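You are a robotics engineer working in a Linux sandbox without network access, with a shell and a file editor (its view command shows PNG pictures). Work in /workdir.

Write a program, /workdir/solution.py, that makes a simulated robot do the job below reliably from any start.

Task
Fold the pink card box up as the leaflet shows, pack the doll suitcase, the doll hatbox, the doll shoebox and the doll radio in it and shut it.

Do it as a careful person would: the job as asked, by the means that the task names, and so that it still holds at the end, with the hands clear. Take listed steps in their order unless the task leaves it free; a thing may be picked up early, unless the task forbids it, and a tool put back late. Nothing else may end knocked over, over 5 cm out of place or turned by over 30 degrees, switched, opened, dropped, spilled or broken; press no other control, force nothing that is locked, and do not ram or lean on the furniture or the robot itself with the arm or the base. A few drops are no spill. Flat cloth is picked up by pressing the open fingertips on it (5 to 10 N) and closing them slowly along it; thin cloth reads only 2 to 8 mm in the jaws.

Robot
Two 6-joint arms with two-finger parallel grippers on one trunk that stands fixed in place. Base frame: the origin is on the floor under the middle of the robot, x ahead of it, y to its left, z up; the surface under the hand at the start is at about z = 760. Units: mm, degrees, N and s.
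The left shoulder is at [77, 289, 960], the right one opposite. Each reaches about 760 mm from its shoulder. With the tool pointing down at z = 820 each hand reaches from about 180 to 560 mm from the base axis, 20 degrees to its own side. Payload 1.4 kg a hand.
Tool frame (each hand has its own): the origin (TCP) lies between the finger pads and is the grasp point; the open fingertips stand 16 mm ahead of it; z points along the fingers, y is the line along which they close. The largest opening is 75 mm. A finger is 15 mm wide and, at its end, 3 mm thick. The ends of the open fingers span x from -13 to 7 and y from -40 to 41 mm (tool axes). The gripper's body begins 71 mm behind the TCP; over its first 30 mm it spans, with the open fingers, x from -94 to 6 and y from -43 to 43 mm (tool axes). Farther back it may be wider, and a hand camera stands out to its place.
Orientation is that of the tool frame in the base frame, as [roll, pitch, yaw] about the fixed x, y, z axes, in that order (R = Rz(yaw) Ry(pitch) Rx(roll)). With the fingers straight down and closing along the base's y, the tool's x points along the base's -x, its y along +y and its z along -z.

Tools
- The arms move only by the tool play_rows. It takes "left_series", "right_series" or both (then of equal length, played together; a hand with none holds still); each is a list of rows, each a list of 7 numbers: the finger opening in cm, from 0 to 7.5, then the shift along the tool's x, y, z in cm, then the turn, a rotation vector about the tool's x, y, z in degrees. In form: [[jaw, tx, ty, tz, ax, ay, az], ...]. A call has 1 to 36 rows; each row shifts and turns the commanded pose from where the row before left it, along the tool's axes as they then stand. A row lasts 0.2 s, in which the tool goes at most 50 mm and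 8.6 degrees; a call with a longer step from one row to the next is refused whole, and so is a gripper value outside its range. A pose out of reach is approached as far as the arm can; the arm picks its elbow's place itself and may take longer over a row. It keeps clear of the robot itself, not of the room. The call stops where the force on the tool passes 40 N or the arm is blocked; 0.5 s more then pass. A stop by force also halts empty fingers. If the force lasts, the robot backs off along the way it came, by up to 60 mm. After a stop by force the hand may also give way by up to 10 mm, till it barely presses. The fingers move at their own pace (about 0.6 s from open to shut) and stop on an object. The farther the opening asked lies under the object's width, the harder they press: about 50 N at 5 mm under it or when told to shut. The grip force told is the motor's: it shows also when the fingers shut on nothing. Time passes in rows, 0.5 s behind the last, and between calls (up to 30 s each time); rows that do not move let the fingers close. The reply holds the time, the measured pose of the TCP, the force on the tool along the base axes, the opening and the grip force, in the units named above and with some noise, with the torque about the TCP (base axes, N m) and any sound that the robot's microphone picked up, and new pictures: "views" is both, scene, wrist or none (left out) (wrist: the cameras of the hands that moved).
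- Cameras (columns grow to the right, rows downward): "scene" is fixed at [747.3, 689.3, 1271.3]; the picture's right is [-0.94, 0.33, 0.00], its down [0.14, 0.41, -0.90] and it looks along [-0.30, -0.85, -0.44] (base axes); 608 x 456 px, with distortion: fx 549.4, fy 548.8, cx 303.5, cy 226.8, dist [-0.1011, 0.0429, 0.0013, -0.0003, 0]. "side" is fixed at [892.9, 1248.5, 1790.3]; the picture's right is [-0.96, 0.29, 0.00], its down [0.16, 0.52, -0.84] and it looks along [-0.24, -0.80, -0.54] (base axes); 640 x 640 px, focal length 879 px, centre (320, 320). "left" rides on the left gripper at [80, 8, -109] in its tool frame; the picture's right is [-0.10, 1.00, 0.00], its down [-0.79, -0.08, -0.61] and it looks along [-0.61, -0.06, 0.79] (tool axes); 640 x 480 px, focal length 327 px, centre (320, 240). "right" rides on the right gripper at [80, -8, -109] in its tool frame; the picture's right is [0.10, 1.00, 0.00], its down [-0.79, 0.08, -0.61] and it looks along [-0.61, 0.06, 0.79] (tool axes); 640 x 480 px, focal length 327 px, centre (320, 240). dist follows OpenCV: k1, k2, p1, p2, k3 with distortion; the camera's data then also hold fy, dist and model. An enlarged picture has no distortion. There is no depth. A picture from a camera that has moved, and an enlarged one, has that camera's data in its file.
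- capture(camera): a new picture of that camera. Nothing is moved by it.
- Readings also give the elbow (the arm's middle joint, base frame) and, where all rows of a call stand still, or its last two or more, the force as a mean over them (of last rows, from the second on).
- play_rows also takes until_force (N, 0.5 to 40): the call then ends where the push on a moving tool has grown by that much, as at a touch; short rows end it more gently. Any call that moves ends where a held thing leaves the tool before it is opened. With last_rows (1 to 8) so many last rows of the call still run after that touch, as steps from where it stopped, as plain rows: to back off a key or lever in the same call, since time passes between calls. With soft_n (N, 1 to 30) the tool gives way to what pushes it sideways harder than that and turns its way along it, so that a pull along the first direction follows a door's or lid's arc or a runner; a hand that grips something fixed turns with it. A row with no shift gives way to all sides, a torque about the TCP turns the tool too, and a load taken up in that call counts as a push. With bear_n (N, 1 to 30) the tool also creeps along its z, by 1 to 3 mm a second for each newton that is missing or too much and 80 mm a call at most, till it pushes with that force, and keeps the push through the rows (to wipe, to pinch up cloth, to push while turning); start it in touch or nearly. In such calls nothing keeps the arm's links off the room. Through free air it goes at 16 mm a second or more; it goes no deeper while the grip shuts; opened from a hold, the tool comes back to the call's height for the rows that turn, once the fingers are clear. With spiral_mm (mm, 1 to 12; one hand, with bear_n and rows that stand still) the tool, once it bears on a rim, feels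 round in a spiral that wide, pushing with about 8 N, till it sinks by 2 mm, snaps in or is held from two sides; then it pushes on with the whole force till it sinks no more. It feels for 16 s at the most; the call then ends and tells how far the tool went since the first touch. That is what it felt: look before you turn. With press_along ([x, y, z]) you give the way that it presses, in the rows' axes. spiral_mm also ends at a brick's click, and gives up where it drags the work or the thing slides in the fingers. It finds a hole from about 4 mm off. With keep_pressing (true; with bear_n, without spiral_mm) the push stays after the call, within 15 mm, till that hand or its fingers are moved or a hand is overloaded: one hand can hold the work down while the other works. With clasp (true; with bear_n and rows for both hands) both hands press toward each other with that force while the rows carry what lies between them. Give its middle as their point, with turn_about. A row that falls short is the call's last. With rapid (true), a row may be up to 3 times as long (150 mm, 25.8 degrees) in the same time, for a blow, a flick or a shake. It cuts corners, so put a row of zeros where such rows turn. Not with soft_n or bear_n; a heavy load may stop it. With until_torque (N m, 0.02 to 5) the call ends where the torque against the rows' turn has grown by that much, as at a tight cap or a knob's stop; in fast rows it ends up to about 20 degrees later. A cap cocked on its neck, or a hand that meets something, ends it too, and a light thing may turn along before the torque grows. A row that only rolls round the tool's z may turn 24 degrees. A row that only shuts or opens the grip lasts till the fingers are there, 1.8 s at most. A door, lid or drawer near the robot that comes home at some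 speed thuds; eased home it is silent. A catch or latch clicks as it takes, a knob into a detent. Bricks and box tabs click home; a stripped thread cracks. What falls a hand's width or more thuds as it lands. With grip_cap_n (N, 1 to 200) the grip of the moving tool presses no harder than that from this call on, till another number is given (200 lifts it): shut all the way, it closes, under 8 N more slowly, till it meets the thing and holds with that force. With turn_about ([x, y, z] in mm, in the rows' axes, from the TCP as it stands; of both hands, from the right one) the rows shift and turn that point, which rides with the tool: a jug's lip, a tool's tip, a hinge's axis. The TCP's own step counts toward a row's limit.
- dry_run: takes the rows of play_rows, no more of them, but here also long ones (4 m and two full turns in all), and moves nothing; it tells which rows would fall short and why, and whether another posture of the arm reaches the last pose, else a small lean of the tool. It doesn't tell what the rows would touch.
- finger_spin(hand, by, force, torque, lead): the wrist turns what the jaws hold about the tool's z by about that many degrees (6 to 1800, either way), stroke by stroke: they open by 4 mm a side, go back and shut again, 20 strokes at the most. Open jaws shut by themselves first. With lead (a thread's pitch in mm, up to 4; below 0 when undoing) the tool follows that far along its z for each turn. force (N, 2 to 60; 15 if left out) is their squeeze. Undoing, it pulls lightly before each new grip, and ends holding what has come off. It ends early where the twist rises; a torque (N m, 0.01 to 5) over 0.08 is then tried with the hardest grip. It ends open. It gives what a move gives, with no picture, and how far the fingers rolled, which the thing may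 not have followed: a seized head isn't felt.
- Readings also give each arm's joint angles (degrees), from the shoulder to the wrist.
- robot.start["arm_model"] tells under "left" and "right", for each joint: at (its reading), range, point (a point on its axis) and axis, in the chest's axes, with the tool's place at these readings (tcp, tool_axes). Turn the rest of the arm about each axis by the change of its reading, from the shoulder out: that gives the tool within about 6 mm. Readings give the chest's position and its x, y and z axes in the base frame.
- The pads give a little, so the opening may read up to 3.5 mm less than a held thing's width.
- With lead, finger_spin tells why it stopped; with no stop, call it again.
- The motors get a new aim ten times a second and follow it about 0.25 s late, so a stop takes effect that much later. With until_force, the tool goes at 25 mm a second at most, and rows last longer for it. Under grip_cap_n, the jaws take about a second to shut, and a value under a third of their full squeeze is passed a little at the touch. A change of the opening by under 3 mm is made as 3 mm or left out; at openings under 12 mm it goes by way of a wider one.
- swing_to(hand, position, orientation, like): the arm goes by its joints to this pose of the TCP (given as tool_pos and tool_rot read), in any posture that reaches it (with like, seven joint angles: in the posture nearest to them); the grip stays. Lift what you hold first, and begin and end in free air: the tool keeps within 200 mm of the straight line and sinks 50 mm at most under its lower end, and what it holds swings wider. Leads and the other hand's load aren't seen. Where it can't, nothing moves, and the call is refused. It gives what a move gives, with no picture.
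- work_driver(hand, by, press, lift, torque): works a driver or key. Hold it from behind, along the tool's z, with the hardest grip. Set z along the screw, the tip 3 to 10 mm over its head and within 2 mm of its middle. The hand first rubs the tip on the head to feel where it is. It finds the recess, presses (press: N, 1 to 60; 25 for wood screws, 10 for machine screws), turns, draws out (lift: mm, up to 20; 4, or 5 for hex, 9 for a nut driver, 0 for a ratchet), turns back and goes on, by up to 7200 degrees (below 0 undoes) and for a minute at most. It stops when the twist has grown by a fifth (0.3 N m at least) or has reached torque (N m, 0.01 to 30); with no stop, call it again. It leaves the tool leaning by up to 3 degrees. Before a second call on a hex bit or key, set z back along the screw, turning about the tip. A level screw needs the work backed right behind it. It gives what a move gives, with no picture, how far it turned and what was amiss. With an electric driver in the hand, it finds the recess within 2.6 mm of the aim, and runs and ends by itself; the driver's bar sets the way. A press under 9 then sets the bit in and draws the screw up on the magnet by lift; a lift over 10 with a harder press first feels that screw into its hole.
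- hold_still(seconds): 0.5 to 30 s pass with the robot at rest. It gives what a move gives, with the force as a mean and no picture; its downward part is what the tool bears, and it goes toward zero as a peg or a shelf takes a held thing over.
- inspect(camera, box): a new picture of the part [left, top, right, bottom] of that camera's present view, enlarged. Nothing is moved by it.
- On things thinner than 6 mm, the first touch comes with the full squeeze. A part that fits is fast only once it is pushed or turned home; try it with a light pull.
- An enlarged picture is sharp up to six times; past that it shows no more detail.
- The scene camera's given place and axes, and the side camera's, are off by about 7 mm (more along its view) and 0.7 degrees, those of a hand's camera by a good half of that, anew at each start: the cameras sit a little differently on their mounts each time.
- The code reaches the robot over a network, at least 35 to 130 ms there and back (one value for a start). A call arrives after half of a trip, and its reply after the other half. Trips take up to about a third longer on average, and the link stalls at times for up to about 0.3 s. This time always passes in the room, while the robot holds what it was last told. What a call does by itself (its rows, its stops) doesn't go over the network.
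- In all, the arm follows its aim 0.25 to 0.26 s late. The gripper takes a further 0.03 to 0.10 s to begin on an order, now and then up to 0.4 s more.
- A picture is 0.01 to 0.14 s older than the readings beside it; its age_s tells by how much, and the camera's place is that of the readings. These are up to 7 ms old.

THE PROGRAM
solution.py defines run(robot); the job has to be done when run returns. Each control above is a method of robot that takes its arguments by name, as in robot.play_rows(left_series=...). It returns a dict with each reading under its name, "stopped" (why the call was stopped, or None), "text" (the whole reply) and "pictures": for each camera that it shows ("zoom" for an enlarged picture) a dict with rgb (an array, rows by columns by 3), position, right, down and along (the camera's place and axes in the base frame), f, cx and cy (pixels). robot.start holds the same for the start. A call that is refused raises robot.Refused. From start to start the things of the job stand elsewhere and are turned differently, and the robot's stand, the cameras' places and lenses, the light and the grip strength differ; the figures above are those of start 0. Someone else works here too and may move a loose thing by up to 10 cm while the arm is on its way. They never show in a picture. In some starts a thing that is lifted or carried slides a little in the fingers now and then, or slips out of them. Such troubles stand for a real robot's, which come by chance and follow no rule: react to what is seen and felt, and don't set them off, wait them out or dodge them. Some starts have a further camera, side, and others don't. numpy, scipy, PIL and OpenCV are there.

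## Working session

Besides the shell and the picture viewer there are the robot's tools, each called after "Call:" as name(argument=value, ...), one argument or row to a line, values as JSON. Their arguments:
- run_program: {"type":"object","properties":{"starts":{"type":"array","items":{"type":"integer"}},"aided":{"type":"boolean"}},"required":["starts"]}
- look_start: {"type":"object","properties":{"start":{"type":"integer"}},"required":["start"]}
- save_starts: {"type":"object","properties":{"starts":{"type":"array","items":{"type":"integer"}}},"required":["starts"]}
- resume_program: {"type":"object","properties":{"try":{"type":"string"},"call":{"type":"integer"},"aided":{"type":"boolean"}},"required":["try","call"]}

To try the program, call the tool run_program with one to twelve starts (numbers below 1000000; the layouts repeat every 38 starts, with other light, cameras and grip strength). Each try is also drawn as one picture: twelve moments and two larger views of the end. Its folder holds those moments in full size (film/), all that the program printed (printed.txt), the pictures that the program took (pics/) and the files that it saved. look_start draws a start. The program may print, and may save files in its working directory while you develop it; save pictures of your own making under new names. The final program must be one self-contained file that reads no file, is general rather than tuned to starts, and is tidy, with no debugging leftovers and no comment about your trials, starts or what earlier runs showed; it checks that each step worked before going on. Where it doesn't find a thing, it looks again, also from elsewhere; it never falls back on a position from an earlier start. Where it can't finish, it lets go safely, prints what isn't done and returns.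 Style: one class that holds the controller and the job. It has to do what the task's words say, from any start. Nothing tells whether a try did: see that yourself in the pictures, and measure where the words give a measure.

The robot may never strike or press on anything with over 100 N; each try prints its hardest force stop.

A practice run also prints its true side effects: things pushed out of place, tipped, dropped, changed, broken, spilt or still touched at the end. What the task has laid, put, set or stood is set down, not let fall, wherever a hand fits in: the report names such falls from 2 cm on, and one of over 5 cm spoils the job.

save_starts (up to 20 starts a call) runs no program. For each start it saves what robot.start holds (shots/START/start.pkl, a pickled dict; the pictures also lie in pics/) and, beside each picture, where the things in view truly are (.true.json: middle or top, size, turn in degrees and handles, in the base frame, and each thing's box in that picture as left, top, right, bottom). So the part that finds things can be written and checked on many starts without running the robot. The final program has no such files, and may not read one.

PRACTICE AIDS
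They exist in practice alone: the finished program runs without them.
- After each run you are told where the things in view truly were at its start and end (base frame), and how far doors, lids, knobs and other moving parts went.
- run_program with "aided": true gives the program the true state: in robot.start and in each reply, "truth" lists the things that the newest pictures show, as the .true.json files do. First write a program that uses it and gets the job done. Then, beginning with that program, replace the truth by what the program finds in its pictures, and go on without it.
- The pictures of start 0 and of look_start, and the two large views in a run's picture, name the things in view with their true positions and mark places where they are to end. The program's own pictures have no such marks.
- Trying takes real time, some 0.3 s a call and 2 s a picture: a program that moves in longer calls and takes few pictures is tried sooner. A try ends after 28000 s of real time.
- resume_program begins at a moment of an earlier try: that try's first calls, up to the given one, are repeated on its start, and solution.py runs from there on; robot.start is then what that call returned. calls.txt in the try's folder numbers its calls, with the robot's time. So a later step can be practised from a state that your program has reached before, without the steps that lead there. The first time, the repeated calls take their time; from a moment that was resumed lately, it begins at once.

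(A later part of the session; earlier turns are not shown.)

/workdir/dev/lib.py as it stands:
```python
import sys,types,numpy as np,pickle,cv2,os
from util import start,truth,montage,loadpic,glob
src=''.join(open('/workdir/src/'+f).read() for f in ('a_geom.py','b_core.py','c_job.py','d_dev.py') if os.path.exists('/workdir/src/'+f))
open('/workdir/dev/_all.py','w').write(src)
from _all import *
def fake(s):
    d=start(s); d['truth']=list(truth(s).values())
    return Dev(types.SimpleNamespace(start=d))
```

```bash
cd /workdir; cat src/b_core.py
```

```text
# The estimate: the box's x, y and yaw; its creases; for each arm the joint offsets, the camera's mount and the
# foot's place; each fixed camera's error; and the play of the joints in the newest picture.
BOX, CREASES = np.arange(3), np.arange(3, 18)
ARM = {'left': np.arange(18, 35), 'right': np.arange(35, 52)}
FIXED = {'scene': np.arange(52, 58), 'side': np.arange(58, 64)}
PLAY = np.arange(64, 70)
PLAY_SPREAD = np.array([.12, .06, .06, .1, .1, .1])


class Trouble(Exception):
    """A step can't be done."""


class BoxJob:
    def __init__(self, robot):
        self.robot, self.reply = robot, robot.start
        self.random = np.random.default_rng(0)
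        self.x = np.zeros(70)
        spread = np.r_[15, 15, 2, [.2] * 15, ([2] * 6 + [4, 4, 9] + [.5] * 3 + [5, 5, 3, .2, .2]) * 2,
                       [7, 7, 12, .7, .7, .7] * 2, PLAY_SPREAD]
        self.P = np.diag(spread ** 2)
        self.aim = {hand: forward(hand, self.reading(hand)) for hand in SIDE}
        self.goal = {hand: self.reading(hand) for hand in SIDE}
        self.jaw = {hand: 75.0 for hand in SIDE}
        self.drag = {hand: np.array([.25, .55, .5, .38, .38, .35]) for hand in SIDE}
        self.force = {hand: np.zeros(3) for hand in SIDE}
        self.blocks, self.hold = {}, None

    # ------------------------------------------------------------ where things are

    def reading(self, hand):
        return np.array(self.reply[hand + '_joint angles'], float)[[0, 1, 3, 4, 5, 6]]

    def opening(self, hand):
        return float(self.reply[hand + '_grip_width'])

    def angle(self, name):
        return self.x[CREASES[NUMBER[name]]]

    def angles(self, **changes):
        angles = self.x[CREASES]
        for name, angle in changes.items():
            angles[NUMBER[name]] = angle
        return angles

    def shape(self, anchor='base', **changes):
        """The panels' frames after these changes of the creases, if one panel stays where it is."""
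        (turns, shifts), (old_turns, old_shifts) = panel_frames(self.angles(**changes)), panel_frames(self.angles())
        k = NUMBER[anchor]
        back = old_turns[k] @ turns[k].T
        return back @ turns, (shifts - shifts[k]) @ back.T + old_shifts[k]

    def box_frame(self, x=None):
        x = self.x if x is None else x
        return about(Z, x[2]), np.array([x[0], x[1], TABLE])

    def arm_frame(self, hand, x=None):
        """Turn and shift from the frame in which an arm's joints are reckoned to the box frame."""
        x = self.x if x is None else x
        axes, origin = self.box_frame(x)
        error = x[ARM[hand]]
        tilt = turn([*error[15:], 0])
        return axes.T @ tilt, axes.T @ (arm_foot(hand) - tilt @ arm_foot(hand) + error[12:15] - origin)

    def tool(self, hand, q=None, x=None):
        """The tool's true place and axes in the box frame, at these joint readings."""
        x = self.x if x is None else x
        axes, shift = self.arm_frame(hand, x)
        place, tool = forward(hand, (self.reading(hand) if q is None else q) + x[ARM[hand][:6]])
        return place @ axes.T + shift, axes @ tool

    def joints(self, hand, place, tool):
        """The joint readings that put the tool at poses of the box frame, and the room left in reach."""
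        axes, shift = self.arm_frame(hand)
        q, room = inverse(hand, (place - shift) @ axes, axes.T @ tool)
        q = q - self.x[ARM[hand][:6]]
        return q, np.minimum(room, np.minimum(q - LIMITS[:, 0], LIMITS[:, 1] - q).min(-1))

    def mount(self, hand, x):
        axes, place = MOUNT[hand]
        return axes @ turn(x[ARM[hand][9:12]]), place + axes @ x[ARM[hand][6:9]]

    def camera(self, picture, x):
        """A picture's camera in the box frame."""
        name = picture['name']
        if name in SIDE:
            place, tool = self.tool(name, picture['joints'][name] + x[PLAY], x)
            axes, offset = self.mount(name, x)
            return tool @ axes, place + tool @ offset
        (axes, place), (box, origin) = picture['told'], self.box_frame(x)
        return box.T @ axes @ turn(x[FIXED[name][3:]]), box.T @ (place + axes @ x[FIXED[name][:3]] - origin)

    def arm_balls(self, hand, q, opening):
        """Centres (box frame) and radii of the balls that outline an arm."""
        axes, shift = self.arm_frame(hand)
        place, tool, points, directions = chain(hand, q + self.x[ARM[hand][:6]])
        balls, (links, radii) = hand_balls(round(opening)), link_balls(points, directions, SIDE[hand])
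        centres = np.concatenate([place[..., None, :] + balls[:, :3] @ np.swapaxes(tool, -1, -2), links], -2)
        return centres @ axes.T + shift, np.r_[balls[:, 3], radii]

    # ------------------------------------------------------------ seeing

    def shoot(self, name, box=None):
        if box is None:
            return self.develop(name, self.robot.capture(camera=name)['pictures'][name])
        return self.develop(name, self.robot.inspect(camera=name, box=[int(v) for v in box])['pictures']['zoom'])

    def develop(self, name, picture):
        image = cv2.GaussianBlur(picture['rgb'].astype(np.float32), (0, 0), .6)
        return dict(picture, name=name, image=image, told=told_camera(picture),
                    joints={hand: self.reading(hand) for hand in SIDE},
                    openings={hand: self.opening(hand) for hand in SIDE})

    def arm_mask(self, picture, x):
        """The pixels that the arms may cover."""
        axes, eye = self.camera(picture, x)
        mask = np.zeros(picture['rgb'].shape[:2], np.uint8)
        for hand in SIDE:
            q, opening = picture['joints'][hand], picture['openings'][hand]
            place, tool = self.tool(hand, q, x)
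            own = hand == picture['name']
            for side in (1, -1):
                seen = (finger_points(side, opening) @ tool.T + place - eye) @ axes
                for piece in np.concatenate([seen[:-1], seen[1:]], 1):
                    if piece[:, 2].min() > 10:
                        cv2.fillConvexPoly(mask, cv2.convexHull(np.int32(project(picture, piece))), 1)
            centres, radii = self.arm_balls(hand, q, opening)
            for centre, radius in zip((centres - eye) @ axes, radii):
                if radius > 0 and centre[2] > 2 * radius and not (own and radius > 15):
                    cv2.circle(mask, np.int32(project(picture, centre)).tolist(),
                               int(1.3 * radius * picture['f'] / centre[2]), 1, -1)
        return cv2.dilate(mask, np.ones((9, 9), np.uint8))

    def edge_marks(self, picture, x, reach, mask):
        """Finds the card's cut edges near where the estimate x puts them."""
        axes, eye = self.camera(picture, x)
        frames = panel_frames(x[CREASES])
        k = EDGES[:, 0].astype(int)
        turns, shifts = frames[0][k], frames[1][k]
        normal = turns[:, :, 2]
        facing = (normal * unit(eye - apply(turns, np.c_[EDGES[:, 1:3], 0 * k + 1.5]) - shifts)).sum(1)
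        flat = np.c_[EDGES[:, 1:3], np.where(facing > 0, 3., 0.)]
        points, outward = apply(turns, flat) + shifts, apply(turns[:, :, :2], EDGES[:, 3:5])

        def pixel(p):
            return project(picture, (p - eye) @ axes)

        at = pixel(points)
        along = unit(pixel(points + np.cross(normal, outward)) - at)
        across = np.c_[along[:, 1], -along[:, 0]]
        across *= np.sign((across * (pixel(points + outward) - at)).sum(1))[:, None]
        cut = ((pixel(points - 3 * normal * np.sign(facing)[:, None]) - at) * across).sum(1)
        use = (abs(facing) > .2) & ((points - eye) @ axes[:, 2] > 30) & (at > 3).all(1) & \
              (at < np.array(mask.shape[::-1]) - 4).all(1)
        use &= ~card_between(frames, eye, points - 2 * outward, k) & ~card_between(frames, eye, points, k)
        use &= (cut > 1.5) | (k == 0) | ~card_between(frames, eye, points + 2.5 * outward, k, 9)
        use[use] = mask[at[use, 1].astype(int), at[use, 0].astype(int)] == 0
        if not use.any():
            return None
        k, flat, at, along, across = k[use], flat[use], at[use], along[use], across[use]
        steps = np.arange(-reach - 4, reach + 4.01, .5)
        grid = at[:, None] + steps[:, None] * across[:, None]
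        colour = sum(sample(picture['image'], grid + j * along[:, None]) for j in (-1, 0, 1)) / 3
        pink = colour[..., 0] - colour[..., 1]
        fall, inside = pink[:, 6:-10] - pink[:, 10:-6], pink[:, 2:-14]
        good = (inside > .14 * colour[:, 2:-14, 0]) & (inside > 14) & \
               (np.minimum(pink[:, 11:-5], pink[:, 13:-3]) < .72 * inside) & (sample(mask, grid)[:, 12:-4] == 0)
        score = np.where(good, fall / np.maximum(inside, 1), 0)
        peak = (score >= np.roll(score, 1, 1)) & (score > np.roll(score, -1, 1)) & (score > .16)
        peak[:, [0, -1]] = False
        weight = np.where(peak, np.minimum(score, .4) * np.exp(-.5 * (steps[8:-8] / (.8 * reach)) ** 2), 0)
        found, best = weight.max(1) > 0, np.clip(weight.argmax(1), 1, fall.shape[1] - 2)
        a, b, c = (fall[np.arange(len(k)), best + j] for j in (-1, 0, 1))
        offset = steps[8:-8][best] + .5 * np.clip(.5 * (a - c) / np.minimum(a - 2 * b + c, -1e-6), -1, 1)
        return dict(panel=k[found], flat=flat[found], across=across[found], sought=k,
                    pixel=(at + offset[:, None] * across)[found])

    def edge_misses(self, picture, x, marks):
        """How far the estimate x misses the marks, in pixels, and how that changes with x."""
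        axes, eye = self.camera(picture, x)
        turns, shifts = panel_frames(x[CREASES])
        k = marks['panel']
        points = apply(turns[k], marks['flat']) + shifts[k]

        def miss(p):
            return ((project(picture, (p - eye) @ axes) - marks['pixel']) * marks['across']).sum(1)

        misses = miss(points)
        slope = np.stack([miss(points + .01 * e) - misses for e in (X, Y, Z)], 1) / .01
        by_camera = -np.c_[slope, np.radians(np.cross(points - eye, slope))]
        name = picture['name']
        free = np.r_[BOX, ARM[name], PLAY] if name in SIDE else np.r_[BOX, FIXED[name]]
        J = np.zeros((len(k), len(x)))
        for i in free:
            moved_axes, moved_eye = self.camera(picture, x + .01 * (np.arange(len(x)) == i))
            change = moved_axes @ axes.T
            J[:, i] = by_camera @ np.r_[moved_eye - eye, np.degrees(change[[2, 0, 1], [1, 2, 0]])] / .01
        for j, (_, point, axis, *_) in enumerate(PANELS.values()):
            swing = np.cross(turns[j] @ axis, points - turns[j] @ point - shifts[j])
            J[:, CREASES[j]] = np.radians((slope * swing).sum(1)) * CARRIED[k, j]
        return misses, J

    def fit(self, picture, x, reaches, mask):
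        """Fits the estimate to a picture, beginning at x. Gives a score, the estimate, its information and the marks."""
        known = np.linalg.inv(self.P)
        for reach in reaches:
            marks = self.edge_marks(picture, x, reach, mask)
            if marks is None or len(marks['panel']) < 8:
                return -np.inf, x, known, None
            misses, J = self.edge_misses(picture, x, marks)
            for scale in np.maximum(.6, reach / np.array([3, 5, 7, 9])):
                weight = .25 / (1 + (misses / scale) ** 2) ** 2 / scale ** 2
                information = known + J.T * weight @ J
                step = -np.linalg.solve(information, J.T @ (weight * misses) + known @ (x - self.x))
                x, misses = x + step, misses + J @ step
        marks['misses'] = misses
        return np.exp(-misses ** 2).sum() - (x - self.x) @ known @ (x - self.x), x, information, marks

    def study(self, picture, tries=1):
        """Takes a picture's edges into the estimate."""
        self.forget(PLAY, PLAY_SPREAD)
        self.x[PLAY] = 0
        if picture['name'] in SIDE and picture['openings'][picture['name']] > 30:
            self.study_fingers(picture)
        mask = self.arm_mask(picture, self.x)
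        starts = [self.x] + list(self.random.multivariate_normal(self.x, self.P * .6, tries - 1))
        reaches = (20, 12, 6, 3, 3) if tries > 1 else (10, 6, 3, 3)
        _, x, information, marks = max((self.fit(picture, x, reaches, mask) for x in starts), key=lambda fit: fit[0])
        if marks is not None:
            self.x, self.P = x, np.linalg.inv(information)
        return marks

    def study_fingers(self, picture):
        """The fingertips in a hand's own picture tell where its camera sits."""
        hand = picture['name']

        def pixels(x):
            axes, place = self.mount(hand, x)
            tips = np.array([[7, side * (picture['openings'][hand] / 2 + 1.3), 13.2] for side in (1, -1)])
            return project(picture, (tips - place) @ axes).ravel()

        tips = [fingertip(picture, guess + [0, 4]) for guess in pixels(self.x).reshape(2, 2)]
        if all(tip is not None for tip in tips):
            self.measure(lambda x: pixels(x) - np.ravel(tips), ARM[hand][6:12], 1.0)

    def measure(self, miss, free, spread):
        """Takes a measurement into the estimate, unless it is too unlikely."""
        misses = np.atleast_1d(miss(self.x))
        J = np.zeros((len(misses), len(self.x)))
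        for i in free:
            J[:, i] = (miss(self.x + .01 * (np.arange(len(self.x)) == i)) - misses) / .01
        expected = J @ self.P @ J.T + spread ** 2 * np.eye(len(misses))
        if misses @ np.linalg.solve(expected, misses) > 12 + 2 * len(misses):
            return False
        gain = self.P @ J.T @ np.linalg.inv(expected)
        self.x, self.P = self.x - gain @ misses, self.P - gain @ expected @ gain.T
        return True

    def forget(self, which, spread):
        self.P[which], self.P[:, which] = 0, 0
        self.P[which, which] = np.square(spread)

    def doubt(self, which, spread):
        self.P[which, which] += np.square(spread)

    # ------------------------------------------------------------ keeping clear

    def gaps(self, hand, q, opening, frames=None, skip=(), other=None):
        """The arm's least distance from the table, the card, the things around and the other arm."""
        centres, radii = self.arm_balls(hand, q, opening)
        big, radii = (radii > 0) | (np.arange(len(radii)) % 7 == 0), radii + LOOSE
        frames = frames or panel_frames(self.angles())
        gaps = {'table': (centres[..., 2] - radii).min(-1)}
        for name in NAMES:
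            if name not in skip:
                gaps[name] = (panel_gap(frames, name, centres) - radii).min(-1)
        axes, origin = self.box_frame()
        world = centres[..., big, :] @ axes.T + origin
        for name, (block_axes, middle, half) in self.blocks.items():
            if name not in skip:
                beyond = abs((world - middle) @ block_axes) - half
                gaps[name] = (np.linalg.norm(np.maximum(beyond, 0), axis=-1) + np.minimum(beyond.max(-1), 0)
                              - radii[big]).min(-1)
        if 'arm' not in skip:
            other = (self.reading(OTHER[hand]), self.jaw[OTHER[hand]]) if other is None else other
            gaps['arm'] = self.apart(hand, q, opening, *other)
        return gaps

    def apart(self, hand, q, opening, other_q, other_opening):
        """The least distance between the arms."""
        (mine, radii), (theirs, _) = self.arm_balls(hand, q, opening), self.arm_balls(OTHER[hand], other_q, other_opening)
        big = (radii > 0) | (np.arange(len(radii)) % 9 == 0)
        mine, theirs, radii = np.float32(mine[..., big, :]), np.float32(theirs[..., big, :]), np.float32(radii + LOOSE)[big]
        squares = (mine ** 2).sum(-1)[..., None] + (theirs ** 2).sum(-1)[..., None, :] - 2 * mine @ np.swapaxes(theirs, -1, -2)
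        return (np.sqrt(np.maximum(squares, 0)) - radii[:, None] - radii).min((-1, -2))

    def clearance(self, hand, q, opening, **options):
        return np.min(list(self.gaps(hand, q, opening, **options).values()), 0)

    def way_between(self, hand, start, end, opening, margin):
        """Joint readings of a free way from start to end, through as few stops as can be found."""
        def line(a, b):
            return np.linspace(a, b, int(abs(b - a).max() / 2.5) + 2)

        def free(a, b):
            q = line(a, b)
            ease = np.minimum(abs(q - start).max(1) / 2 + ends[0], abs(q - end).max(1) / 2 + ends[1])
            return (self.clearance(hand, q, opening) >= np.minimum(margin, ease)).all()

        ends = self.clearance(hand, np.array([start, end]), opening) - 1
        if free(start, end):
            return [end]
        trees = [[[start]], [[end]]]
        for count in range(400):
            tree, other = trees[count % 2], trees[1 - count % 2]
            branch = tree[self.random.integers(len(tree))]
            stop = branch[-1] + self.random.random() * .5 * (other[0][0] - branch[-1]) + \
                self.random.random() * (self.random.normal(size=6) * [10, 8, 12, 20, 20, 30] - [0, 15, 0, 0, 0, 0])
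            stop = np.clip(stop, LIMITS[:, 0] + 6, LIMITS[:, 1] - 6)
            if inverse(hand, *forward(hand, stop))[1] < 3 or abs(inverse(hand, *forward(hand, stop))[0] - stop).max() > .1 \
                    or not free(branch[-1], stop):
                continue
            tree.append(branch + [stop])
            for rest in sorted(other, key=lambda b: len(b) * 30 + abs(b[-1] - stop).max())[:3]:
                if free(stop, rest[-1]):
                    way = tree[-1] + rest[::-1]
                    return (way[::-1] if count % 2 else way)[1:]
        raise Trouble(f'the {hand} arm finds no free way')

    # ------------------------------------------------------------ moving

    def note(self, reply):
        self.reply = reply

    def rows(self, hand, goals, jaws, extra=None):
        """Rows that lead the joints through these readings, with an allowance for their friction."""
        rows, last = [], self.goal[hand]
        for i, (goal, jaw) in enumerate(zip(goals, jaws)):
            order = goal + self.drag[hand] * np.clip((goal - last) / .06, -1, 1) + (0 if extra is None else extra[i])
            (place, axes), (old_place, old_axes) = forward(hand, order), self.aim[hand]
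            swing = turn_of(old_axes.T @ axes)
            count = int(max(np.linalg.norm(place - old_place) / 48, np.linalg.norm(swing) / 8.4)) + 1
            for j in range(count):
                shift = (old_axes @ turn(swing * j / count)).T @ (place - old_place) / count
                rows.append([float(v) for v in (np.clip(jaw, 0, 75) / 10, *shift / 10, *swing / count)])
            self.aim[hand], last = (place, axes), goal
        self.goal[hand], self.jaw[hand] = last, float(jaws[-1])
        return rows

    def play(self, hand, goals, jaw=None, extra=None, **options):
        goals = np.reshape(goals, (-1, 6))
        rows = self.rows(hand, goals, np.broadcast_to(self.jaw[hand] if jaw is None else jaw, len(goals)), extra)
        for i in range(0, len(rows), 36):
            self.note(self.robot.play_rows(**{hand + '_series': rows[i:i + 36]}, **options))
            if self.reply['stopped'] or 'out of reach' in self.reply['text']:
                self.aim[hand], self.goal[hand] = forward(hand, self.reading(hand)), self.reading(hand)
                self.force[hand] = np.zeros(3)
                return False
        return True

    def travel(self, hand, end, jaw=None, margin=10):
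        """Takes a hand through free air to these joint readings."""
        jaw = self.jaw[hand] if jaw is None else jaw
        stops = [self.reading(hand)] + self.way_between(hand, self.reading(hand), end, max(jaw, self.jaw[hand]), margin)
        goals = []
        for a, b in zip(stops[:-1], stops[1:]):
            places, axes = forward(hand, np.linspace(a, b, 9))
            length = np.linalg.norm(np.diff(places, axis=0), axis=1).max() * 8
            swing = np.linalg.norm(turn_of(np.swapaxes(axes[:-1], 1, 2) @ axes[1:]), axis=1).max() * 8
            count = int(max(length / 34, swing / 6)) + 2
            share = np.linspace(0, 1, count + 1)[1:, None]
            goals += list(a + (b - a) * (share - .1 * sin(360 * share)))
        return self.play(hand, goals, jaw)

    def line(self, hand, place, axes=None, step=8):
        """Joint readings along a straight line from the hand's goal to a pose of the box frame."""
        start, start_axes = self.tool(hand, self.goal[hand])
        swing = np.zeros(3) if axes is None else turn_of(axes @ start_axes.T)
        share = np.linspace(0, 1, int(max(np.linalg.norm(place - start), 2 * np.linalg.norm(swing)) / step) + 2)[1:, None]
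        return self.joints(hand, start + share * (place - start), turn(share * swing) @ start_axes)[0]

    def push(self, hand, q, force, tip=(0, 0, 15)):
        """What to add to joint readings so that a point of the tool pushes with a force (box frame)."""
        place, axes = forward(hand, q)
        lever = jacobian(hand, q, (place + axes @ np.array(tip, float))[..., None, :])
        return np.degrees(apply(lever, np.asarray(force, float) @ self.arm_frame(hand)[0]) / STIFFNESS)

    def follow(self, hand, places, axes=None, jaws=None, forces=0., tip=(0, 0, 15), step=4, **options):
        """Leads the tool through poses of the box frame, while a point of it pushes with these forces."""
        places = np.reshape(places, (-1, 3))
        last = (*self.tool(hand, self.goal[hand]), self.jaw[hand], self.force[hand])
        keys = zip(places, np.broadcast_to(last[1] if axes is None else axes, (len(places), 3, 3)),
                   np.broadcast_to(last[2] if jaws is None else jaws, len(places)), np.broadcast_to(forces, places.shape))
        path = []
        for key in keys:
            swing = turn_of(key[1] @ last[1].T)
            length = max(np.linalg.norm(key[0] - last[0]), 1.5 * np.linalg.norm(swing), abs(key[2] - last[2]) / 2)
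            for u in np.linspace(0, 1, int(max(length / step, np.linalg.norm(key[3] - last[3]) / 4)) + 2)[1:]:
                path.append([turn(u * swing) @ last[1] if i == 1 else last[i] + u * (key[i] - last[i]) for i in range(4)])
            last = key
        places, axes, jaws, forces = map(np.array, zip(*path))
        goals, self.force[hand] = self.joints(hand, places, axes)[0], forces[-1]
        return self.play(hand, goals, jaws, self.push(hand, goals, forces, tip), **options)

    def leans(self, most=60, count=6000):
        """Random tool axes that lean from straight down by no more than so much."""
        lean, bearing = most * np.sqrt(self.random.random(count)), self.random.uniform(0, 360, count)
        return turn(np.c_[cos(bearing), sin(bearing), 0 * lean] * lean[:, None]) @ \
            about(Z, self.random.uniform(0, 360, count)) @ DOWN

    # ------------------------------------------------------------ getting to know the arms

    def calibrate(self, hand, count=5):
        """Looks at the blank from several sides, so that the estimate learns the arm's errors."""
        axes = self.leans(55, 20000)
        places = self.random.uniform([-170, -140, 70], [170, 140, 170], (len(axes), 3))
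        q, room = self.joints(hand, places, axes)
        eye, view = places + axes @ MOUNT[hand][1], axes @ MOUNT[hand][0] @ unit(Z - .25 * Y)
        spot = eye - view * (eye[:, 2:] / np.minimum(view[:, 2:], -.01))
        q = q[(room > 7) & (view[:, 2] < -.5) & (abs(spot[:, 0]) < 80) & (abs(spot[:, 1] - 10) < 120)][:150]
        q = q[self.clearance(hand, q, 75) > 45]
        seen = []
        for i in range(count):
            weights = np.array([2, 1.5, 1, 1, 1.5, .6])
            if seen:
                k = np.min([np.linalg.norm((q - old) * weights, axis=1) for old in seen], 0).argmax()
            else:
                k = np.linalg.norm((q - self.reading(hand)) * weights, axis=1).argmin()
            seen.append(q[k])
            self.travel(hand, q[k], 75, margin=35)
            self.study(self.shoot(hand), tries=10 if i < 3 else 1)
```

```bash
cd /workdir; cat src/c_job.py
```

```text
    # ------------------------------------------------------------ choosing poses

    def options(self, hand, move, count):
        """The best of a move's variants that this hand can do: their numbers, joint readings and merits."""
        q, room = self.joints(hand, move.places, move.axes)
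        room = room.min(1)
        merit = move.merit + .3 * np.minimum(room, 18)
        order = np.argsort(self.random.normal(size=len(room)) * 2 - merit)
        order, found = order[room[order] > 5], np.zeros(0, int)
        for first in range(0, min(len(order), 600), 3 * count):
            keep = order[first:first + 3 * count]
            for k, (jaw, shape) in enumerate(zip(move.jaws, move.shapes)):
                if len(keep):
                    gaps = self.gaps(hand, q[keep, k], jaw, shape, skip=('arm', *move.skip))
                    slack = np.min([gap for name, gap in gaps.items() if name not in move.touch], 0)
                    merit[keep] = np.minimum(merit[keep], move.merit[keep] + .3 * np.minimum(room[keep], 18) + .5 * (slack - 8))
                    keep = keep[(slack > 1.5) & (np.min(list(gaps.values()), 0) > -3)]
            found = np.r_[found, keep]
            if len(found) >= count:
                break
        found = found[np.argsort(-merit[found])][:count]
        return found, q[found], merit[found]

    def holds(self, hand, move, region):
        """Ways for a hand to pin the box down with its shut fingers, somewhere between two corners, during a move."""
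        axes = self.leans(50, 2500)
        spots = np.c_[self.random.uniform(*region, (len(axes), 2)), np.full(len(axes), 3.)]
        tips = foremost(axes, -Z) + np.outer(-2 * np.sign(axes[:, 2, 1]), Y)
        merit = -.1 * acos(-axes[:, 2, 2]) - .02 * np.linalg.norm(spots[:, :2] - np.mean(region, 0), axis=1)
        if self.hold and self.hold.hand == hand and np.array_equal(np.clip(self.hold.spot[:2], *region), self.hold.spot[:2]):
            axes[0], spots[0], tips[0], merit[0] = self.hold.axes, self.hold.spot, self.hold.tip, 6
        shapes = move.shapes[::-max(1, len(move.shapes) // 4)]
        places = (spots - apply(axes, tips))[:, None] + np.outer([30] + [0] * len(shapes), Z)
        under = [name for name in NAMES if outside(name, spots).min() < 5 and abs(self.angle(name)) < 20 or name == 'base']
        return SimpleNamespace(places=places, axes=axes[:, None], jaws=[0] * (len(shapes) + 1), shapes=[self.shape(), *shapes],
                               merit=merit, touch=('table', *under), skip=(), spot=spots, tip=tips)

    def arrange(self, moves, region=None, press=0., hands=SIDE):
        """Chooses a hand and a variant for a move, pins the box with the other hand if a region is named for
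        that, and brings the hand to the move's first pose."""
        choices = []
        for move, hand in product(moves if isinstance(moves, list) else [moves], hands):
            move.axes = np.broadcast_to(move.axes, move.places.shape + (3,))
            numbers, q, merit = self.options(hand, move, 24)
            if len(numbers) and region:
                hold = self.holds(OTHER[hand], move, region)
                held, held_q, held_merit = self.options(OTHER[hand], hold, 60)
                if len(held):
                    apart = np.min([self.apart(hand, q[:, None, k], move.jaws[k], held_q[:, 1], 0)
                                    for k in range(0, len(move.jaws), 2)], 0)
                    both = np.where(apart > 5, merit[:, None] + held_merit + .2 * np.minimum(apart, 30), -np.inf)
                    i, j = np.unravel_index(both.argmax(), both.shape)
                    choices.append((both[i, j], hand, move, numbers[i], q[i], SimpleNamespace(
                        hand=OTHER[hand], axes=hold.axes[held[j], 0], spot=hold.spot[held[j]], tip=hold.tip[held[j]])))
            elif len(numbers):
                choices.append((merit[0], hand, move, numbers[0], q[0], None))
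        merit, hand, move, number, q, hold = max(choices, key=lambda choice: choice[0], default=(-np.inf,) * 6)
        if merit == -np.inf:
            raise Trouble('no pose of the arms reaches the place')
        if hold:
            self.pin(hold, press)
        else:
            self.unpin()
            if self.apart(hand, q, 75, self.reading(OTHER[hand]), 75).min() < 25:
                self.park(OTHER[hand])
        self.travel(hand, q[0], move.jaws[0])
        return hand, SimpleNamespace(**{
            name: value[number] if isinstance(value, np.ndarray) and len(value) == len(move.merit) else value
            for name, value in vars(move).items()})

    def park(self, hand):
        self.travel(hand, np.array([-25 if hand == 'left' else -10, -5, 95, 70, 90, 0.]), margin=20)

    def pin(self, hold, press):
        """Presses the box on the table with a force."""
        hand, place = hold.hand, hold.spot - hold.axes @ hold.tip
        if not (self.hold and self.hold.hand == hand and np.array_equal(self.hold.spot, hold.spot)):
            self.unpin()
            above = self.joints(hand, place + 30 * Z, hold.axes)[0]
            if self.apart(hand, above, 0, self.reading(OTHER[hand]), 75) < 40:
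                self.park(OTHER[hand])
            self.travel(hand, above, 0)
            self.follow(hand, [place + 8 * Z, place - Z], hold.axes, forces=[0 * Z, -2 * Z], tip=hold.tip, step=6)
        self.hold = hold
        if np.linalg.norm(self.force[hand] - press) > 1:
            self.follow(hand, self.tool(hand, self.goal[hand])[0], forces=press, tip=hold.tip)

    def unpin(self):
        if self.hold:
            hand, place = self.hold.hand, self.tool(self.hold.hand, self.goal[self.hold.hand])[0]
            self.follow(hand, [place, place + 35 * Z], tip=self.hold.tip, step=9)
            self.hold = None

    def stay(self, hand):
        """Takes the pose that a hand has got to as its goal, and gives its place."""
        self.goal[hand] = self.reading(hand)
        return self.tool(hand)[0]

    # ------------------------------------------------------------ folding

    def upright(self, across, lean, pitch=35, count=1500):
        """Tool axes whose fingers close along a level direction and lean toward it, and the finger on that side."""
        side = self.random.choice([-1., 1.], count)
        y = np.outer(side, across)
        pitches = self.random.uniform(-pitch, pitch, count)
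        axes = about(np.cross(Z, across), self.random.uniform(*lean, count)) @ about(across, pitches) @ \
            np.stack([np.cross(y, -Z), y, 0 * y - Z], -1)
        return axes, side, -.1 * abs(pitches)

    def edge_stroke(self, name, length, along, angles, depths, jaws):
        """A move in which the outer finger's pad follows the free edge of a panel that rises from the table."""
        _, point, axis, *_ = PANELS[name]
        out, angles = np.cross(Z, axis), np.array(angles, float)
        axes, side, merit = self.upright(out, (4, 8))
        jaws = np.r_[jaws[0], jaws[0], jaws]
        tips = foremost(axes, -Z)[:, None] + np.multiply.outer(np.outer(side, jaws / 2), Y)
        shift = self.random.uniform(*along, len(axes))
        radial, normal = (np.outer(f(angles), out) + np.outer(g(angles), Z) for f, g in ((cos, sin), (sin, lambda a: -cos(a))))
        path = point + 1.5 * normal + radial * np.where(angles < 82, length, length - 11)[:, None] \
            - np.outer(depths, Z + .1 * out)
        path = np.r_[[path[0] * [1, 1, 0] + 4 * out + 30 * Z, path[0] * [1, 1, 0] + 4 * out], path]
        places = path + np.outer(shift, abs(axis))[:, None] - apply(axes[:, None], tips)
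        return SimpleNamespace(places=places, axes=axes[:, None], jaws=jaws, tip=tips[:, 0],
                               shapes=[self.shape()] * 2 + [self.shape(**{name: a}) for a in angles],
                               merit=merit - .03 * abs(shift - np.mean(along)), touch=('table', PANELS[name][0], 'base'),
                               skip=[other for other in NAMES if name in carriers(other)])

    def break_crease(self, name, length, along, region, force, top=32):
        """Lifts a panel that lies flat by the friction of a fingertip on its edge, so that it stays a little ajar."""
        out, angles = np.cross(Z, PANELS[name][2]), np.linspace(0, top, 5)
        hand, move = self.arrange(self.edge_stroke(name, length, along, angles, [0] * 5, [30] * 5), region,
                                  .35 * force * out - min(28, 2.4 * force) * Z)
        self.follow(hand, move.places[1] - 1.5 * Z, move.axes[1], tip=move.tip)
        self.follow(hand, self.stay(hand), forces=-force * out - 2 * Z, tip=move.tip)
        arc = move.places[3:] - move.places[2] + self.stay(hand)
        slopes = .8 * angles[1:] - 20
        forces = force * (np.outer(-cos(slopes), out) - np.outer(sin(slopes), Z))
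        self.follow(hand, arc, forces=forces, tip=move.tip)
        self.follow(hand, self.stay(hand) + np.outer([0, 1], 10 * out + 15 * Z), tip=move.tip, step=9)

    def fold_over(self, name, length, along, region, force, press):
        """Pushes a panel that is ajar up and over, presses it nearly flat, and lets it come back."""
        out = np.cross(Z, PANELS[name][2])
        angles = np.r_[np.linspace(min(max(self.angle(name), 4), 60), 78, 6), 90, 105, 120, 135, 150, 176]
        depths = np.where(angles < 82, np.minimum(length * sin(angles), 7 + angles / 10), 0)
        move = self.edge_stroke(name, length, along, angles, depths, np.interp(angles, [45, 90], [60, 30]))
        hand, move = self.arrange(move, region, -min(28, 2.8 * force) * Z)
        self.follow(hand, move.places[1] - Z, move.axes[1], tip=move.tip)
        forces = np.outer(np.interp(angles, [45, 80, 135, 176], [-force, -.6 * force, -.6 * force, -.25 * press]), out) + \
            np.outer(np.interp(angles, [0, 15, 40, 90, 135, 176], [0, .25 * force, .25 * force, 0, -force, -press]), Z)
        self.follow(hand, move.places[2:], jaws=move.jaws[2:], forces=forces, tip=move.tip)
        self.follow(hand, [*move.places[:7:-1], move.places[8] + 14 * out, move.places[8] + 14 * out + 30 * Z], tip=move.tip, step=7)

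    def grip(self, name, spots, inward, slant, shapes, count=2500, opening=36, **more):
        """A move in which the fingers come over a panel's edge, take it by its faces and go with it through these shapes."""
        k, side = NUMBER[name], self.random.choice([-1., 1.], count)
        slants, share = self.random.uniform(*slant, count), self.random.random(count)
        y, z = np.outer(side, Z), apply(about(Z, slants), inward)
        axes = np.stack([np.cross(y, z), y, z], -1)
        places = np.c_[spots[0] + np.outer(share, np.subtract(spots[1], spots[0])), np.full(count, 1.5)]
        shapes = [self.shape()] * 2 + shapes
        turns, shifts = np.array([s[0][k] for s in shapes]), np.array([s[1][k] for s in shapes])
        places = places[:, None] - np.eye(len(shapes))[0, :, None] * 45 * z[:, None]
        return SimpleNamespace(**dict(
            places=apply(turns, places) + shifts, axes=turns @ axes[:, None], jaws=[opening] * 2 + [3] * (len(shapes) - 2),
            shapes=shapes, merit=-.06 * abs(slants - np.mean(slant)) - 2 * abs(share - .5), touch=(), skip=(name,)) | more)

    def take(self, hand, move):
        self.follow(hand, move.places[1], move.axes[1], step=7)
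        self.play(hand, [self.goal[hand]] * 3, 0)

    def let_go(self, hand, opening=36, way=45):
        place, axes = self.tool(hand, self.goal[hand])
        self.follow(hand, [place, place - way * axes[:, 2]], jaws=opening, step=8)

    def break_front(self, top=42):
        """Pins the front wall and tips the rest of the blank up by a side, so that the front stays ajar."""
        shapes = [self.shape('front', front=a) for a in np.linspace(0, top, 5)[1:]]
        moves = [self.grip(name, [(s * 131, 15), (s * 131, 50)], -s * X, (-45, 45), shapes) for name, s in (('sideL', -1), ('sideR', 1))]
        hand, move = self.arrange(moves, ((-22, -92), (22, -83)), -22 * Z)
        self.take(hand, move)
        lift = move.axes[2:] @ move.axes[1].T @ Z
        self.follow(hand, move.places[2:], move.axes[2:], forces=2.5 * lift, step=6)
        self.follow(hand, move.places[-2:0:-1], move.axes[-2:0:-1], step=8)
        self.let_go(hand)

    def poke(self, name, spot, states, axes, away=Z, touch=()):
        """A move in which the shut fingers come in from one way, push on a panel's outer face through these
        states of the creases, and leave again."""
        balls = hand_balls(0)
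        fingers = balls[(balls[:, 3] == 0) & (balls[:, 2] > -30) & (abs(balls[:, 1]) > 1), :3] - TIP
        places, depths = [], []
        for shape in states:
            turns, shift = (part[NUMBER[name]] for part in shape)
            flat = fingers @ np.swapaxes(axes, 1, 2) @ turns + [*spot, 0]
            depths.append(np.where(outside(name, flat) < 0, flat[..., 2], 0).max(1) + 7 * (not places))
            places.append(turns @ [*spot, 0] + shift - np.outer(depths[-1], turns[:, 2]) - axes @ TIP)
        places = np.stack([places[0] + 40 * away, *places, places[-1] + 45 * away], 1)
        return SimpleNamespace(places=places, axes=axes[:, None], jaws=[0] * (len(states) + 2), touch=touch,
                               shapes=[states[0], *states, states[-1]], skip=(name,),
                               merit=-.06 * acos(-axes[:, 2, 2]) - .2 * np.max(depths[1:], 0))

    def sweep(self, name, along, radius, keys, shapes, pitch=35, count=600):
        """A move in which one finger swings a panel round its crease while the other goes behind the panel that it
        hangs on. The fingers point along the crease. Keys: the crease's angle, the fingertips' place along it, their
        lean, the gap before the pushing finger, and how far the other finger is behind (None: the jaws are shut)."""
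        parent, point, axis, *_ = PANELS[name]
        side, pitches = self.random.choice([-1., 1.], count), self.random.uniform(-pitch, pitch, count)
        y, z = np.outer(side, Z), apply(about(Z, pitches), along)
        upright = np.stack([np.cross(y, z), y, z], -1)
        balls = hand_balls(0)
        finger = balls[(balls[:, 3] == 0) & (balls[:, 2] > -46) & (balls[:, 1] >= 0), :3] - TIP
        finger = finger * np.c_[side ** 2, side, side ** 2][:, None]
        places, axes, jaws, merit = [], [], [], -.06 * abs(pitches)
        for (angle, station, lean, gap, behind), shape in zip(keys, shapes):
            tool, swing = about(np.cross(along, Z), lean) @ upright, about(axis, angle)
            spot = point + station * along + radius * np.cross(Z, axis) - 1.5 * Z
            flat = finger @ np.swapaxes(tool, 1, 2) @ swing + spot
            depth = np.where(outside(name, flat) < 0, flat[..., 2], 0).max(1)
            tip = (spot - point - np.outer(depth + gap, Z)) @ swing.T + point
            jaw = 0 * depth if behind is None else np.clip(tip[:, 2] + behind, 0, 75)
            turns, shift = (part[NUMBER[parent]] for part in shape)
            places.append((tip - tool @ TIP - (side * jaw / 2)[:, None] * tool[..., 1]) @ turns.T + shift)
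            axes.append(turns @ tool)
            jaws.append(jaw)
            merit -= .08 * depth * (angle >= 0)
        return SimpleNamespace(places=np.stack(places, 1), axes=np.stack(axes, 1), openings=np.stack(jaws, 1),
                               jaws=np.median(jaws, 1), shapes=shapes, merit=merit, touch=(parent,), skip=(name,))

    def fold_ear(self, name):
        """Swings an ear in and pinches it flat on its side, so that it springs back to square."""
        wall, start = PANELS[name][0], self.angle(name)
        along = -np.sign(PANELS[name][3][0, 0]) * X
        keys = [(start, -160, 20, 12, None), (start, -110, 20, 12, None)] if start < 50 else \
            [(start, -160, 0, 12, 10), (start, -122, 0, 12, 10)]
        keys += [key for key in ((-10, -107, 22, 0, None), (15, -107, 22, 0, None), (40, -108, 20, 0, None),
                                 (60, -114, 10, 0, 0), (80, -121, 0, 0, 10), (105, -122, 0, 0, 9), (130, -122, 0, 0, 7),
                                 (155, -122, 0, 0, 4), (180, -122, 0, -2, 0)) if key[0] > start]
        keys += [(130, -122, 0, 0, 4), (85, -122, 0, 6, 10), (85, -165, 0, 6, 10)]
        shapes = [self.shape(**{name: key[0], wall: 92}) for key in keys]
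        hand, move = self.arrange(self.sweep(name, along, 40, keys, shapes), MIDDLE, -16 * Z)
        self.follow(hand, move.places[1], move.axes[1], step=8)
        self.follow(hand, move.places[2:-3], move.axes[2:-3], move.openings[2:-3], step=6)
        self.follow(hand, move.places[-3:], move.axes[-3:], move.openings[-3:], step=8)

    def roll_front(self):
        """Stands the front wall up, rolls its top and the inner wall over the ears and pinches the tabs home."""
        axes, side, merit = self.upright(-Y, (-3, 1), 30)
        start = min(self.angle('front') + .5 * (self.angle('top') + self.angle('inner')), 50)
        keys = []
        for a in np.linspace(start, 85, 6):
            edge = np.array([-71.5 - 101.4 * cos(a), 1.5 + 101.4 * sin(a)])
            keys.append((edge[0] - 6, max(edge[1] - 14, 2), 0, 10 * cos(a), a, 0, 0, 6 - a / 45, 2 * cos(a)))
        for a in (15, 40, 65, 90):
            keys.append((-73.5 + 40 * sin(a), 51 + 40 * cos(a), 46 * a / 90, 0, 90, a, 0, 1 + 6 * cos(a), -6.5 * sin(a)))
        for a, behind in ((20, -76), (40, -74), (60, -73), (75, -73), (90, -70)):
            y = -64.6 + 33 * cos(a) + 1.5 * sin(a)
            keys.append((y, 49.5 - 33 * sin(a) + 1.5 * cos(a), y - behind, 0, 90, 90, a, 4, -2 - 8 * cos(a)))
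        y, z, *rest = keys[0]
        keys = np.array([(y - 6, z + 35, *rest), (y - 6, z, *rest)] + keys + [(-55, 18, 28, 0, 90, 90, 90, 0, 0), (-55, 75, 28, 0, 90, 90, 90, 0, 0)])
        axes = about(X, keys[:, 3]) @ axes[:, None]
        tips = foremost(axes[:, -1], -Z)[:, None] - np.multiply.outer(np.outer(side, keys[:, 2] / 2), Y)
        shift = self.random.uniform(-45, 45, len(axes))
        places = np.c_[0 * keys[:, 0], keys[:, :2]] + np.outer(shift, X)[:, None] - apply(axes, tips)
        move = SimpleNamespace(places=places, axes=axes, jaws=keys[:, 2], merit=merit - .05 * abs(shift), touch=('table',),
                               shapes=[self.shape(front=a, top=b, inner=c) for a, b, c in keys[:, 4:7]],
                               skip=('front', 'top', 'inner'))
        hand, move = self.arrange(move, ((-70, 5), (70, 60)), -20 * Z)
        forces = np.c_[0 * keys[:, 0], keys[:, 7:]]
        self.follow(hand, move.places[1], move.axes[1], step=7)
        for a, b in ((2, 17), (17, 19)):
            self.follow(hand, move.places[a:b], move.axes[a:b], move.jaws[a:b], forces[a:b], step=5)
```

```bash
cd /workdir; cat src/d_dev.py; echo ------; cat src/e7.py; echo ------; cat dev/off.py; echo -----; cat dev/t32.py; echo ----; cat dev/mont.py; ls runs | tail -8; ls dev
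```

```text
import pickle, time, os
np.set_printoptions(precision=1, suppress=True, linewidth=220)
TRUE = {'front': 'front wall', 'top': 'wall top', 'inner': 'inner wall', 'back': 'back wall', 'lid': 'lid', 'flap': 'lid flap',
        'sideR': 'right side', 'sideL': 'left side', 'earR': 'right front ear', 'earL': 'left front ear',
        'rearR': 'right back ear', 'rearL': 'left back ear', 'wingR': 'right lid wing', 'wingL': 'left lid wing'}


T0 = time.time()


class Dev(BoxJob):
    def moved(self):
        t = self.tb(); old = getattr(self, 'tb1', t * 0); self.tb1 = t
        return f'box {t}' if abs(t - old).max() > 1.5 else ''

    def __init__(self, robot):
        self.log, self.tr, self.calls = [], {}, 0
        super().__init__(robot)
        self.take_truth(robot.start)

    def shoot(self, name, box=None):
        self.calls += 1
        return super().shoot(name, box)

    def take_truth(self, reply):
        self.fresh = {t['name'].replace('pink card box', '').strip(): t for t in reply.get('truth', [])}
        self.tr.update(self.fresh)

    def note(self, reply):
        self.reply = reply
        self.calls += 1
        self.take_truth(reply)
        self.log.append(dict(r={k: v for k, v in reply.items() if k != 'pictures'}, aim=dict(self.aim), goal=dict(self.goal), x=self.x.copy(), call=self.calls))
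        ex = [l for l in reply['text'].split('\n') if l and not l.startswith(('t:', 'left_', 'right_', 'chest')) and 'joints allow' not in l]
        if ex: print('   !!', self.calls, ex)

    def ta(self, *names):
        return ' '.join(f"{n}={self.tr[TRUE[n]]['now']:.0f}{'' if TRUE[n] in self.fresh else '?'}" for n in (names or TRUE) if TRUE[n] in self.tr and (names or self.changed(n)))

    def changed(self, n):
        d = self.__dict__.setdefault('shown', {}); a = self.tr[TRUE[n]]['now']
        if abs(a - d.get(n, 0)) < .9: return False
        d[n] = a; return True

    def tb(self):
        t = self.tr['']; return np.array([*t['centre'][:2], t['yaw']])

    def use_truth(self, box=False):
        for n, m in TRUE.items():
            if m in self.tr: self.x[CREASES[NUMBER[n]]] = self.tr[m]['now']
        if box: self.x[BOX] = self.tb()

    def dev_blocks(self):
        axes, origin = self.box_frame()
        def block(lo, hi):
            lo, hi = np.array(lo, float), np.array(hi, float); return axes, origin + axes @ (lo + hi) / 2, (hi - lo) / 2
        self.blocks = {'swing': block((260, -20, 0), (500, 300, 215)), 'leaflet': block((-200, 320, 0), (200, 500, 260)),
                       'tray': block((-500, -300, 0), (-175, 300, 25)),
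                       'beam': (np.eye(3), np.array([30, 0, 805.]), np.array([151, 435, 60.])),
                       'post': (np.eye(3), np.array([20, 0, 1200.]), np.array([40, 30, 400.]))}

    def status(self, hand, tag='', tip=(0, 0, 15), names=()):
        p, R = self.tool(hand); g, G = self.tool(hand, self.goal[hand])
        F = self.box_frame()[0].T @ np.array(self.reply[hand + '_contact_force'])
        print(f'{self.calls:3d} {tag} tip', p + R @ tip, 'err', p + R @ tip - g - G @ tip, 'F', F, 'w', self.opening(hand), self.ta(*names), self.moved(), f"t={self.reply['t']:.0f}/{time.time() - T0:.0f}")

    def zoom(self, name, point, size):
        pic = self.develop(name, self.robot.start['pictures'][name]) if not hasattr(self, 'first') else self.first[name]
        axes, eye = self.camera(pic, self.x); c = (np.array(point, float) - eye) @ axes; u = project(pic, c); r = size / 2 * pic['f'] / c[2]
        H, W = pic['rgb'].shape[:2]; u = np.clip(u, [r, .75 * r], [W - r, H - .75 * r])
        return self.shoot(name, [u[0] - r, u[1] - .75 * r, u[0] + r, u[1] + .75 * r])

    def tipzoom(self, hand, tip, r=60):
        axes, place = self.mount(hand, self.x); u = project(self.first[hand], (np.array(tip, float) - place) @ axes)
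        return self.shoot(hand, [u[0] - r, u[1] - .75 * r, u[0] + r, u[1] + .75 * r])

    def begin(self):
        self.x[BOX] = self.tb(); self.forget(BOX, [.4, .4, .3]); self.dev_blocks()
        self.first = {n: self.develop(n, p) for n, p in self.reply['pictures'].items()}
        for n in ('scene', 'side'):
            if n in self.first: self.study(self.first[n], 5)

    def study(self, picture, tries=1):
        t = time.time(); m = super().study(picture, tries)
        if m is not None: print('   study', picture['name'], len(m['sought']), (abs(m['misses']) < .7).sum(), 'play', self.x[PLAY] / PLAY_SPREAD, f'{time.time() - t:.2f}s')
        else: print('   study failed')
        return m

    def save(self, name='state.pkl'):
        keep = {k: getattr(self, k) for k in ('x', 'P', 'aim', 'goal', 'jaw', 'drag', 'blocks', 'calls', 'tr', 'force', 'hold', 'tb0') if hasattr(self, k)}
        keep['first'] = {n: {k: (v if k not in ('rgb', 'image') else np.zeros(v.shape[:2] + (0,))) for k, v in p.items()} for n, p in self.first.items()}
        pickle.dump(keep, open(name, 'wb')); pickle.dump(self.log, open('log.pkl', 'wb'))
        print('saved', name, 'at call', self.calls)

    def load(self, path):
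        self.__dict__.update(pickle.load(open(path, 'rb'))); self.take_truth(self.reply)

    def look(self, *names):
        self.use_truth(); t = self.tb()
        if hasattr(self, 'tb0'): self.x[BOX] += np.where(abs(t - self.tb0) > 1.5, t - self.tb0, 0); self.tb0 = np.where(abs(t - self.tb0) > 1.5, t, self.tb0)
        else: self.tb0 = t
        pass

    def see(self):
        self.take_truth(self.robot.capture(camera='side')); self.calls += 1; self.look(); print('   now', self.ta())

    def follow(self, hand, places, axes=None, jaws=None, forces=0., tip=(0, 0, 15), step=4, **options):
        import inspect
        places = np.reshape(places, (-1, 3))
        if getattr(self, 'split', False) and len(places) > 1 and inspect.stack()[1].function in self.split:
            n = len(places)
            for i in range(n):
                r = BoxJob.follow(self, hand, places[i], None if axes is None else np.broadcast_to(axes, (n, 3, 3))[i], None if jaws is None else np.broadcast_to(jaws, n)[i], np.broadcast_to(forces, (n, 3))[i], tip, step, **options)
                self.status(hand, f'  key {i}', tip)
            return r
        r = super().follow(hand, places, axes, jaws, forces, tip, step, **options)
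        who = inspect.stack()[1].function
        if who not in ('pin', 'unpin'): self.status(hand, hand[0] + ' ' + who, tip)
        if not r: self.save('fail.pkl'); raise Trouble('stopped')
        return r

    def arrange(self, move, *a, **k):
        t = time.time(); r = super().arrange(move, *a, **k); h, m = r
        print('   arranged', h, 'q', self.joints(h, m.places[1], m.axes[1])[0], f'lean {acos(-m.axes[1][2, 2]):.0f}', 'at', m.places[1], 'hold', self.hold and (self.hold.spot, round(acos(-self.hold.axes[2, 2]))), f'{time.time() - t:.0f}s')
        return r
------


def run(robot):
    c = Dev(robot); c.load('/workdir/runs/034_start25/sides.pkl'); c.dev_blocks(); c.look()
    for name in ('earR', 'rearR', 'earL', 'rearL'):
        c.split = ('fold_ear',) if name == 'earR' else ()
        c.fold_ear(name); c.see()
        if c.angle(name) < 60: return
    c.save('ears.pkl')
    c.break_front(); c.unpin(); c.see(); c.save('ajar.pkl')
    c.split = ('roll_front',)
    c.roll_front(); c.see(); c.save()
------
"""offline dry run: ideal robot, no physics"""
from lib import *
import _all,sys
class Ideal:
    def __init__(s,st):
        s.start=st; s.q={h:np.array(st[h+'_joint angles'])[[0,1,3,4,5,6]] for h in SIDE}; s.aim={h:forward(h,s.q[h]) for h in SIDE}; s.w={h:75. for h in SIDE}; s.n=0
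    def play_rows(s,left_series=None,right_series=None,**k):
        r={'stopped':None,'text':''}; s.n+=1
        for h,rows in (('left',left_series),('right',right_series)):
            for row in rows or []:
                p,R=s.aim[h]; s.aim[h]=(p+R@np.array(row[1:4])*10,R@turn(row[4:])); s.w[h]=row[0]*10
            s.q[h]=s.c.goal[h]
            r[h+'_joint angles']=np.insert(s.q[h],2,0); r[h+'_grip_width']=s.w[h]; r[h+'_contact_force']=[0,0,0]
        return r
def ideal(s):
    d=start(s); d['truth']=list(truth(s).values()); r=Ideal(d); c=Dev(r); r.c=c
    c.x[BOX]=c.tb(); c.dev_blocks(); c.status=lambda *a,**k:None
    return c
def setang(c,**k): c.x[CREASES]=c.angles(**k)
def why(c):
    """print why variants fail"""
    def options(hand, move, count):
        r=BoxJob.options(c,hand,move,count)
        q,room=c.joints(hand,move.places,move.axes); ok=np.nonzero(room.min(1)>5)[0][:60]
        print('  opt',hand,len(r[0]),'reach',(room.min(1)>5).sum(),'/',len(room), 'best',r[2][:1])
        if len(r[0])<12 and len(ok):
            for k,(jaw,shape) in enumerate(zip(move.jaws,move.shapes)):
                g=c.gaps(hand,q[ok,k],jaw,shape,skip=('arm',*move.skip))
                bad={n:(round(float(v.max()),1),round(float((v>(-3 if n in move.touch else 1.5)).mean()),2)) for n,v in g.items() if (v>(-3 if n in move.touch else 1.5)).mean()<.5}
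                if bad: print('     key',k,bad)
        elif len(ok)==0: print('     room per key',room.max(0).round(0))
        return r
    c.options=options
def loaded(s,path,**ang):
    c=ideal(s); c.load(path); c.dev_blocks(); r=c.robot; r.q=dict(c.goal); r.aim=dict(c.aim); r.w=dict(c.jaw)
    c.reply=dict(c.reply)
    for h in SIDE: c.reply[h+'_joint angles']=np.insert(c.goal[h],2,0); c.reply[h+'_grip_width']=c.jaw[h]
    setang(c,**ang); return c
-----
from off import *
c=loaded(25,'/workdir/runs/034_start25/sides.pkl'); why(c)
f=c.follow
def fo(hand,places,axes=None,jaws=None,*a,**k):
    if jaws is not None and np.size(jaws)>1: print(np.c_[places,jaws,axes[:,:,2]*100].round(0))
    return f(hand,places,axes,jaws,*a,**k)
for name in ('earR','rearR', 'earL','rearL'):
    c.follow=fo if name=='earR' else f
    c.fold_ear(name); setang(c,**{name:92,'side'+name[-1]:91})
----
import sys
from util import *
run=sys.argv[1]; pat=sys.argv[2] if len(sys.argv)>2 else ''; n=int(sys.argv[3]) if len(sys.argv)>3 else 3; sc=float(sys.argv[4]) if len(sys.argv)>4 else 1
import re
d=glob.glob(f'/workdir/runs/{run}_*')[0]
fs=[f for f in sorted(glob.glob(d+'/pics/*.png'),key=lambda f:(int(f.split('/')[-1].split('_')[0]),f)) if re.search(pat,f.split('/')[-1]) and not f.split('/')[-1].startswith('000')]
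ims=[]
for f in fs:
    im=cv2.resize(np.array(Image.open(f).convert('RGB')),None,fx=sc,fy=sc,interpolation=cv2.INTER_AREA); cv2.putText(im,f.split('/')[-1][:-4],(3,15),0,.5,(0,255,0),1); ims.append(im)
print(len(ims)); montage(ims,n,'/workdir/m1.png')
027_start25
028_start25
029_start25
030_start25
031_start25
032_start25
033_start25
034_start25
_all.py
base0.py
base1.py
c_job_old.py
cal_009_start25.pkl
cal_009_start34.pkl
e1.py
e2.py
e3.py
e4.py
kin.py
lib.py
mont.py
mosaic.png
o.txt
off.py
t1.py
t10.py
t11.py
t12.py
t2.py
t20.py
t21.py
t22.py
t23.py
t3.py
t30.py
t31.py
t32.py
t4.py
t5.py
t6.py
t7.py
t8.py
t9.py
util.py
vis.py
```

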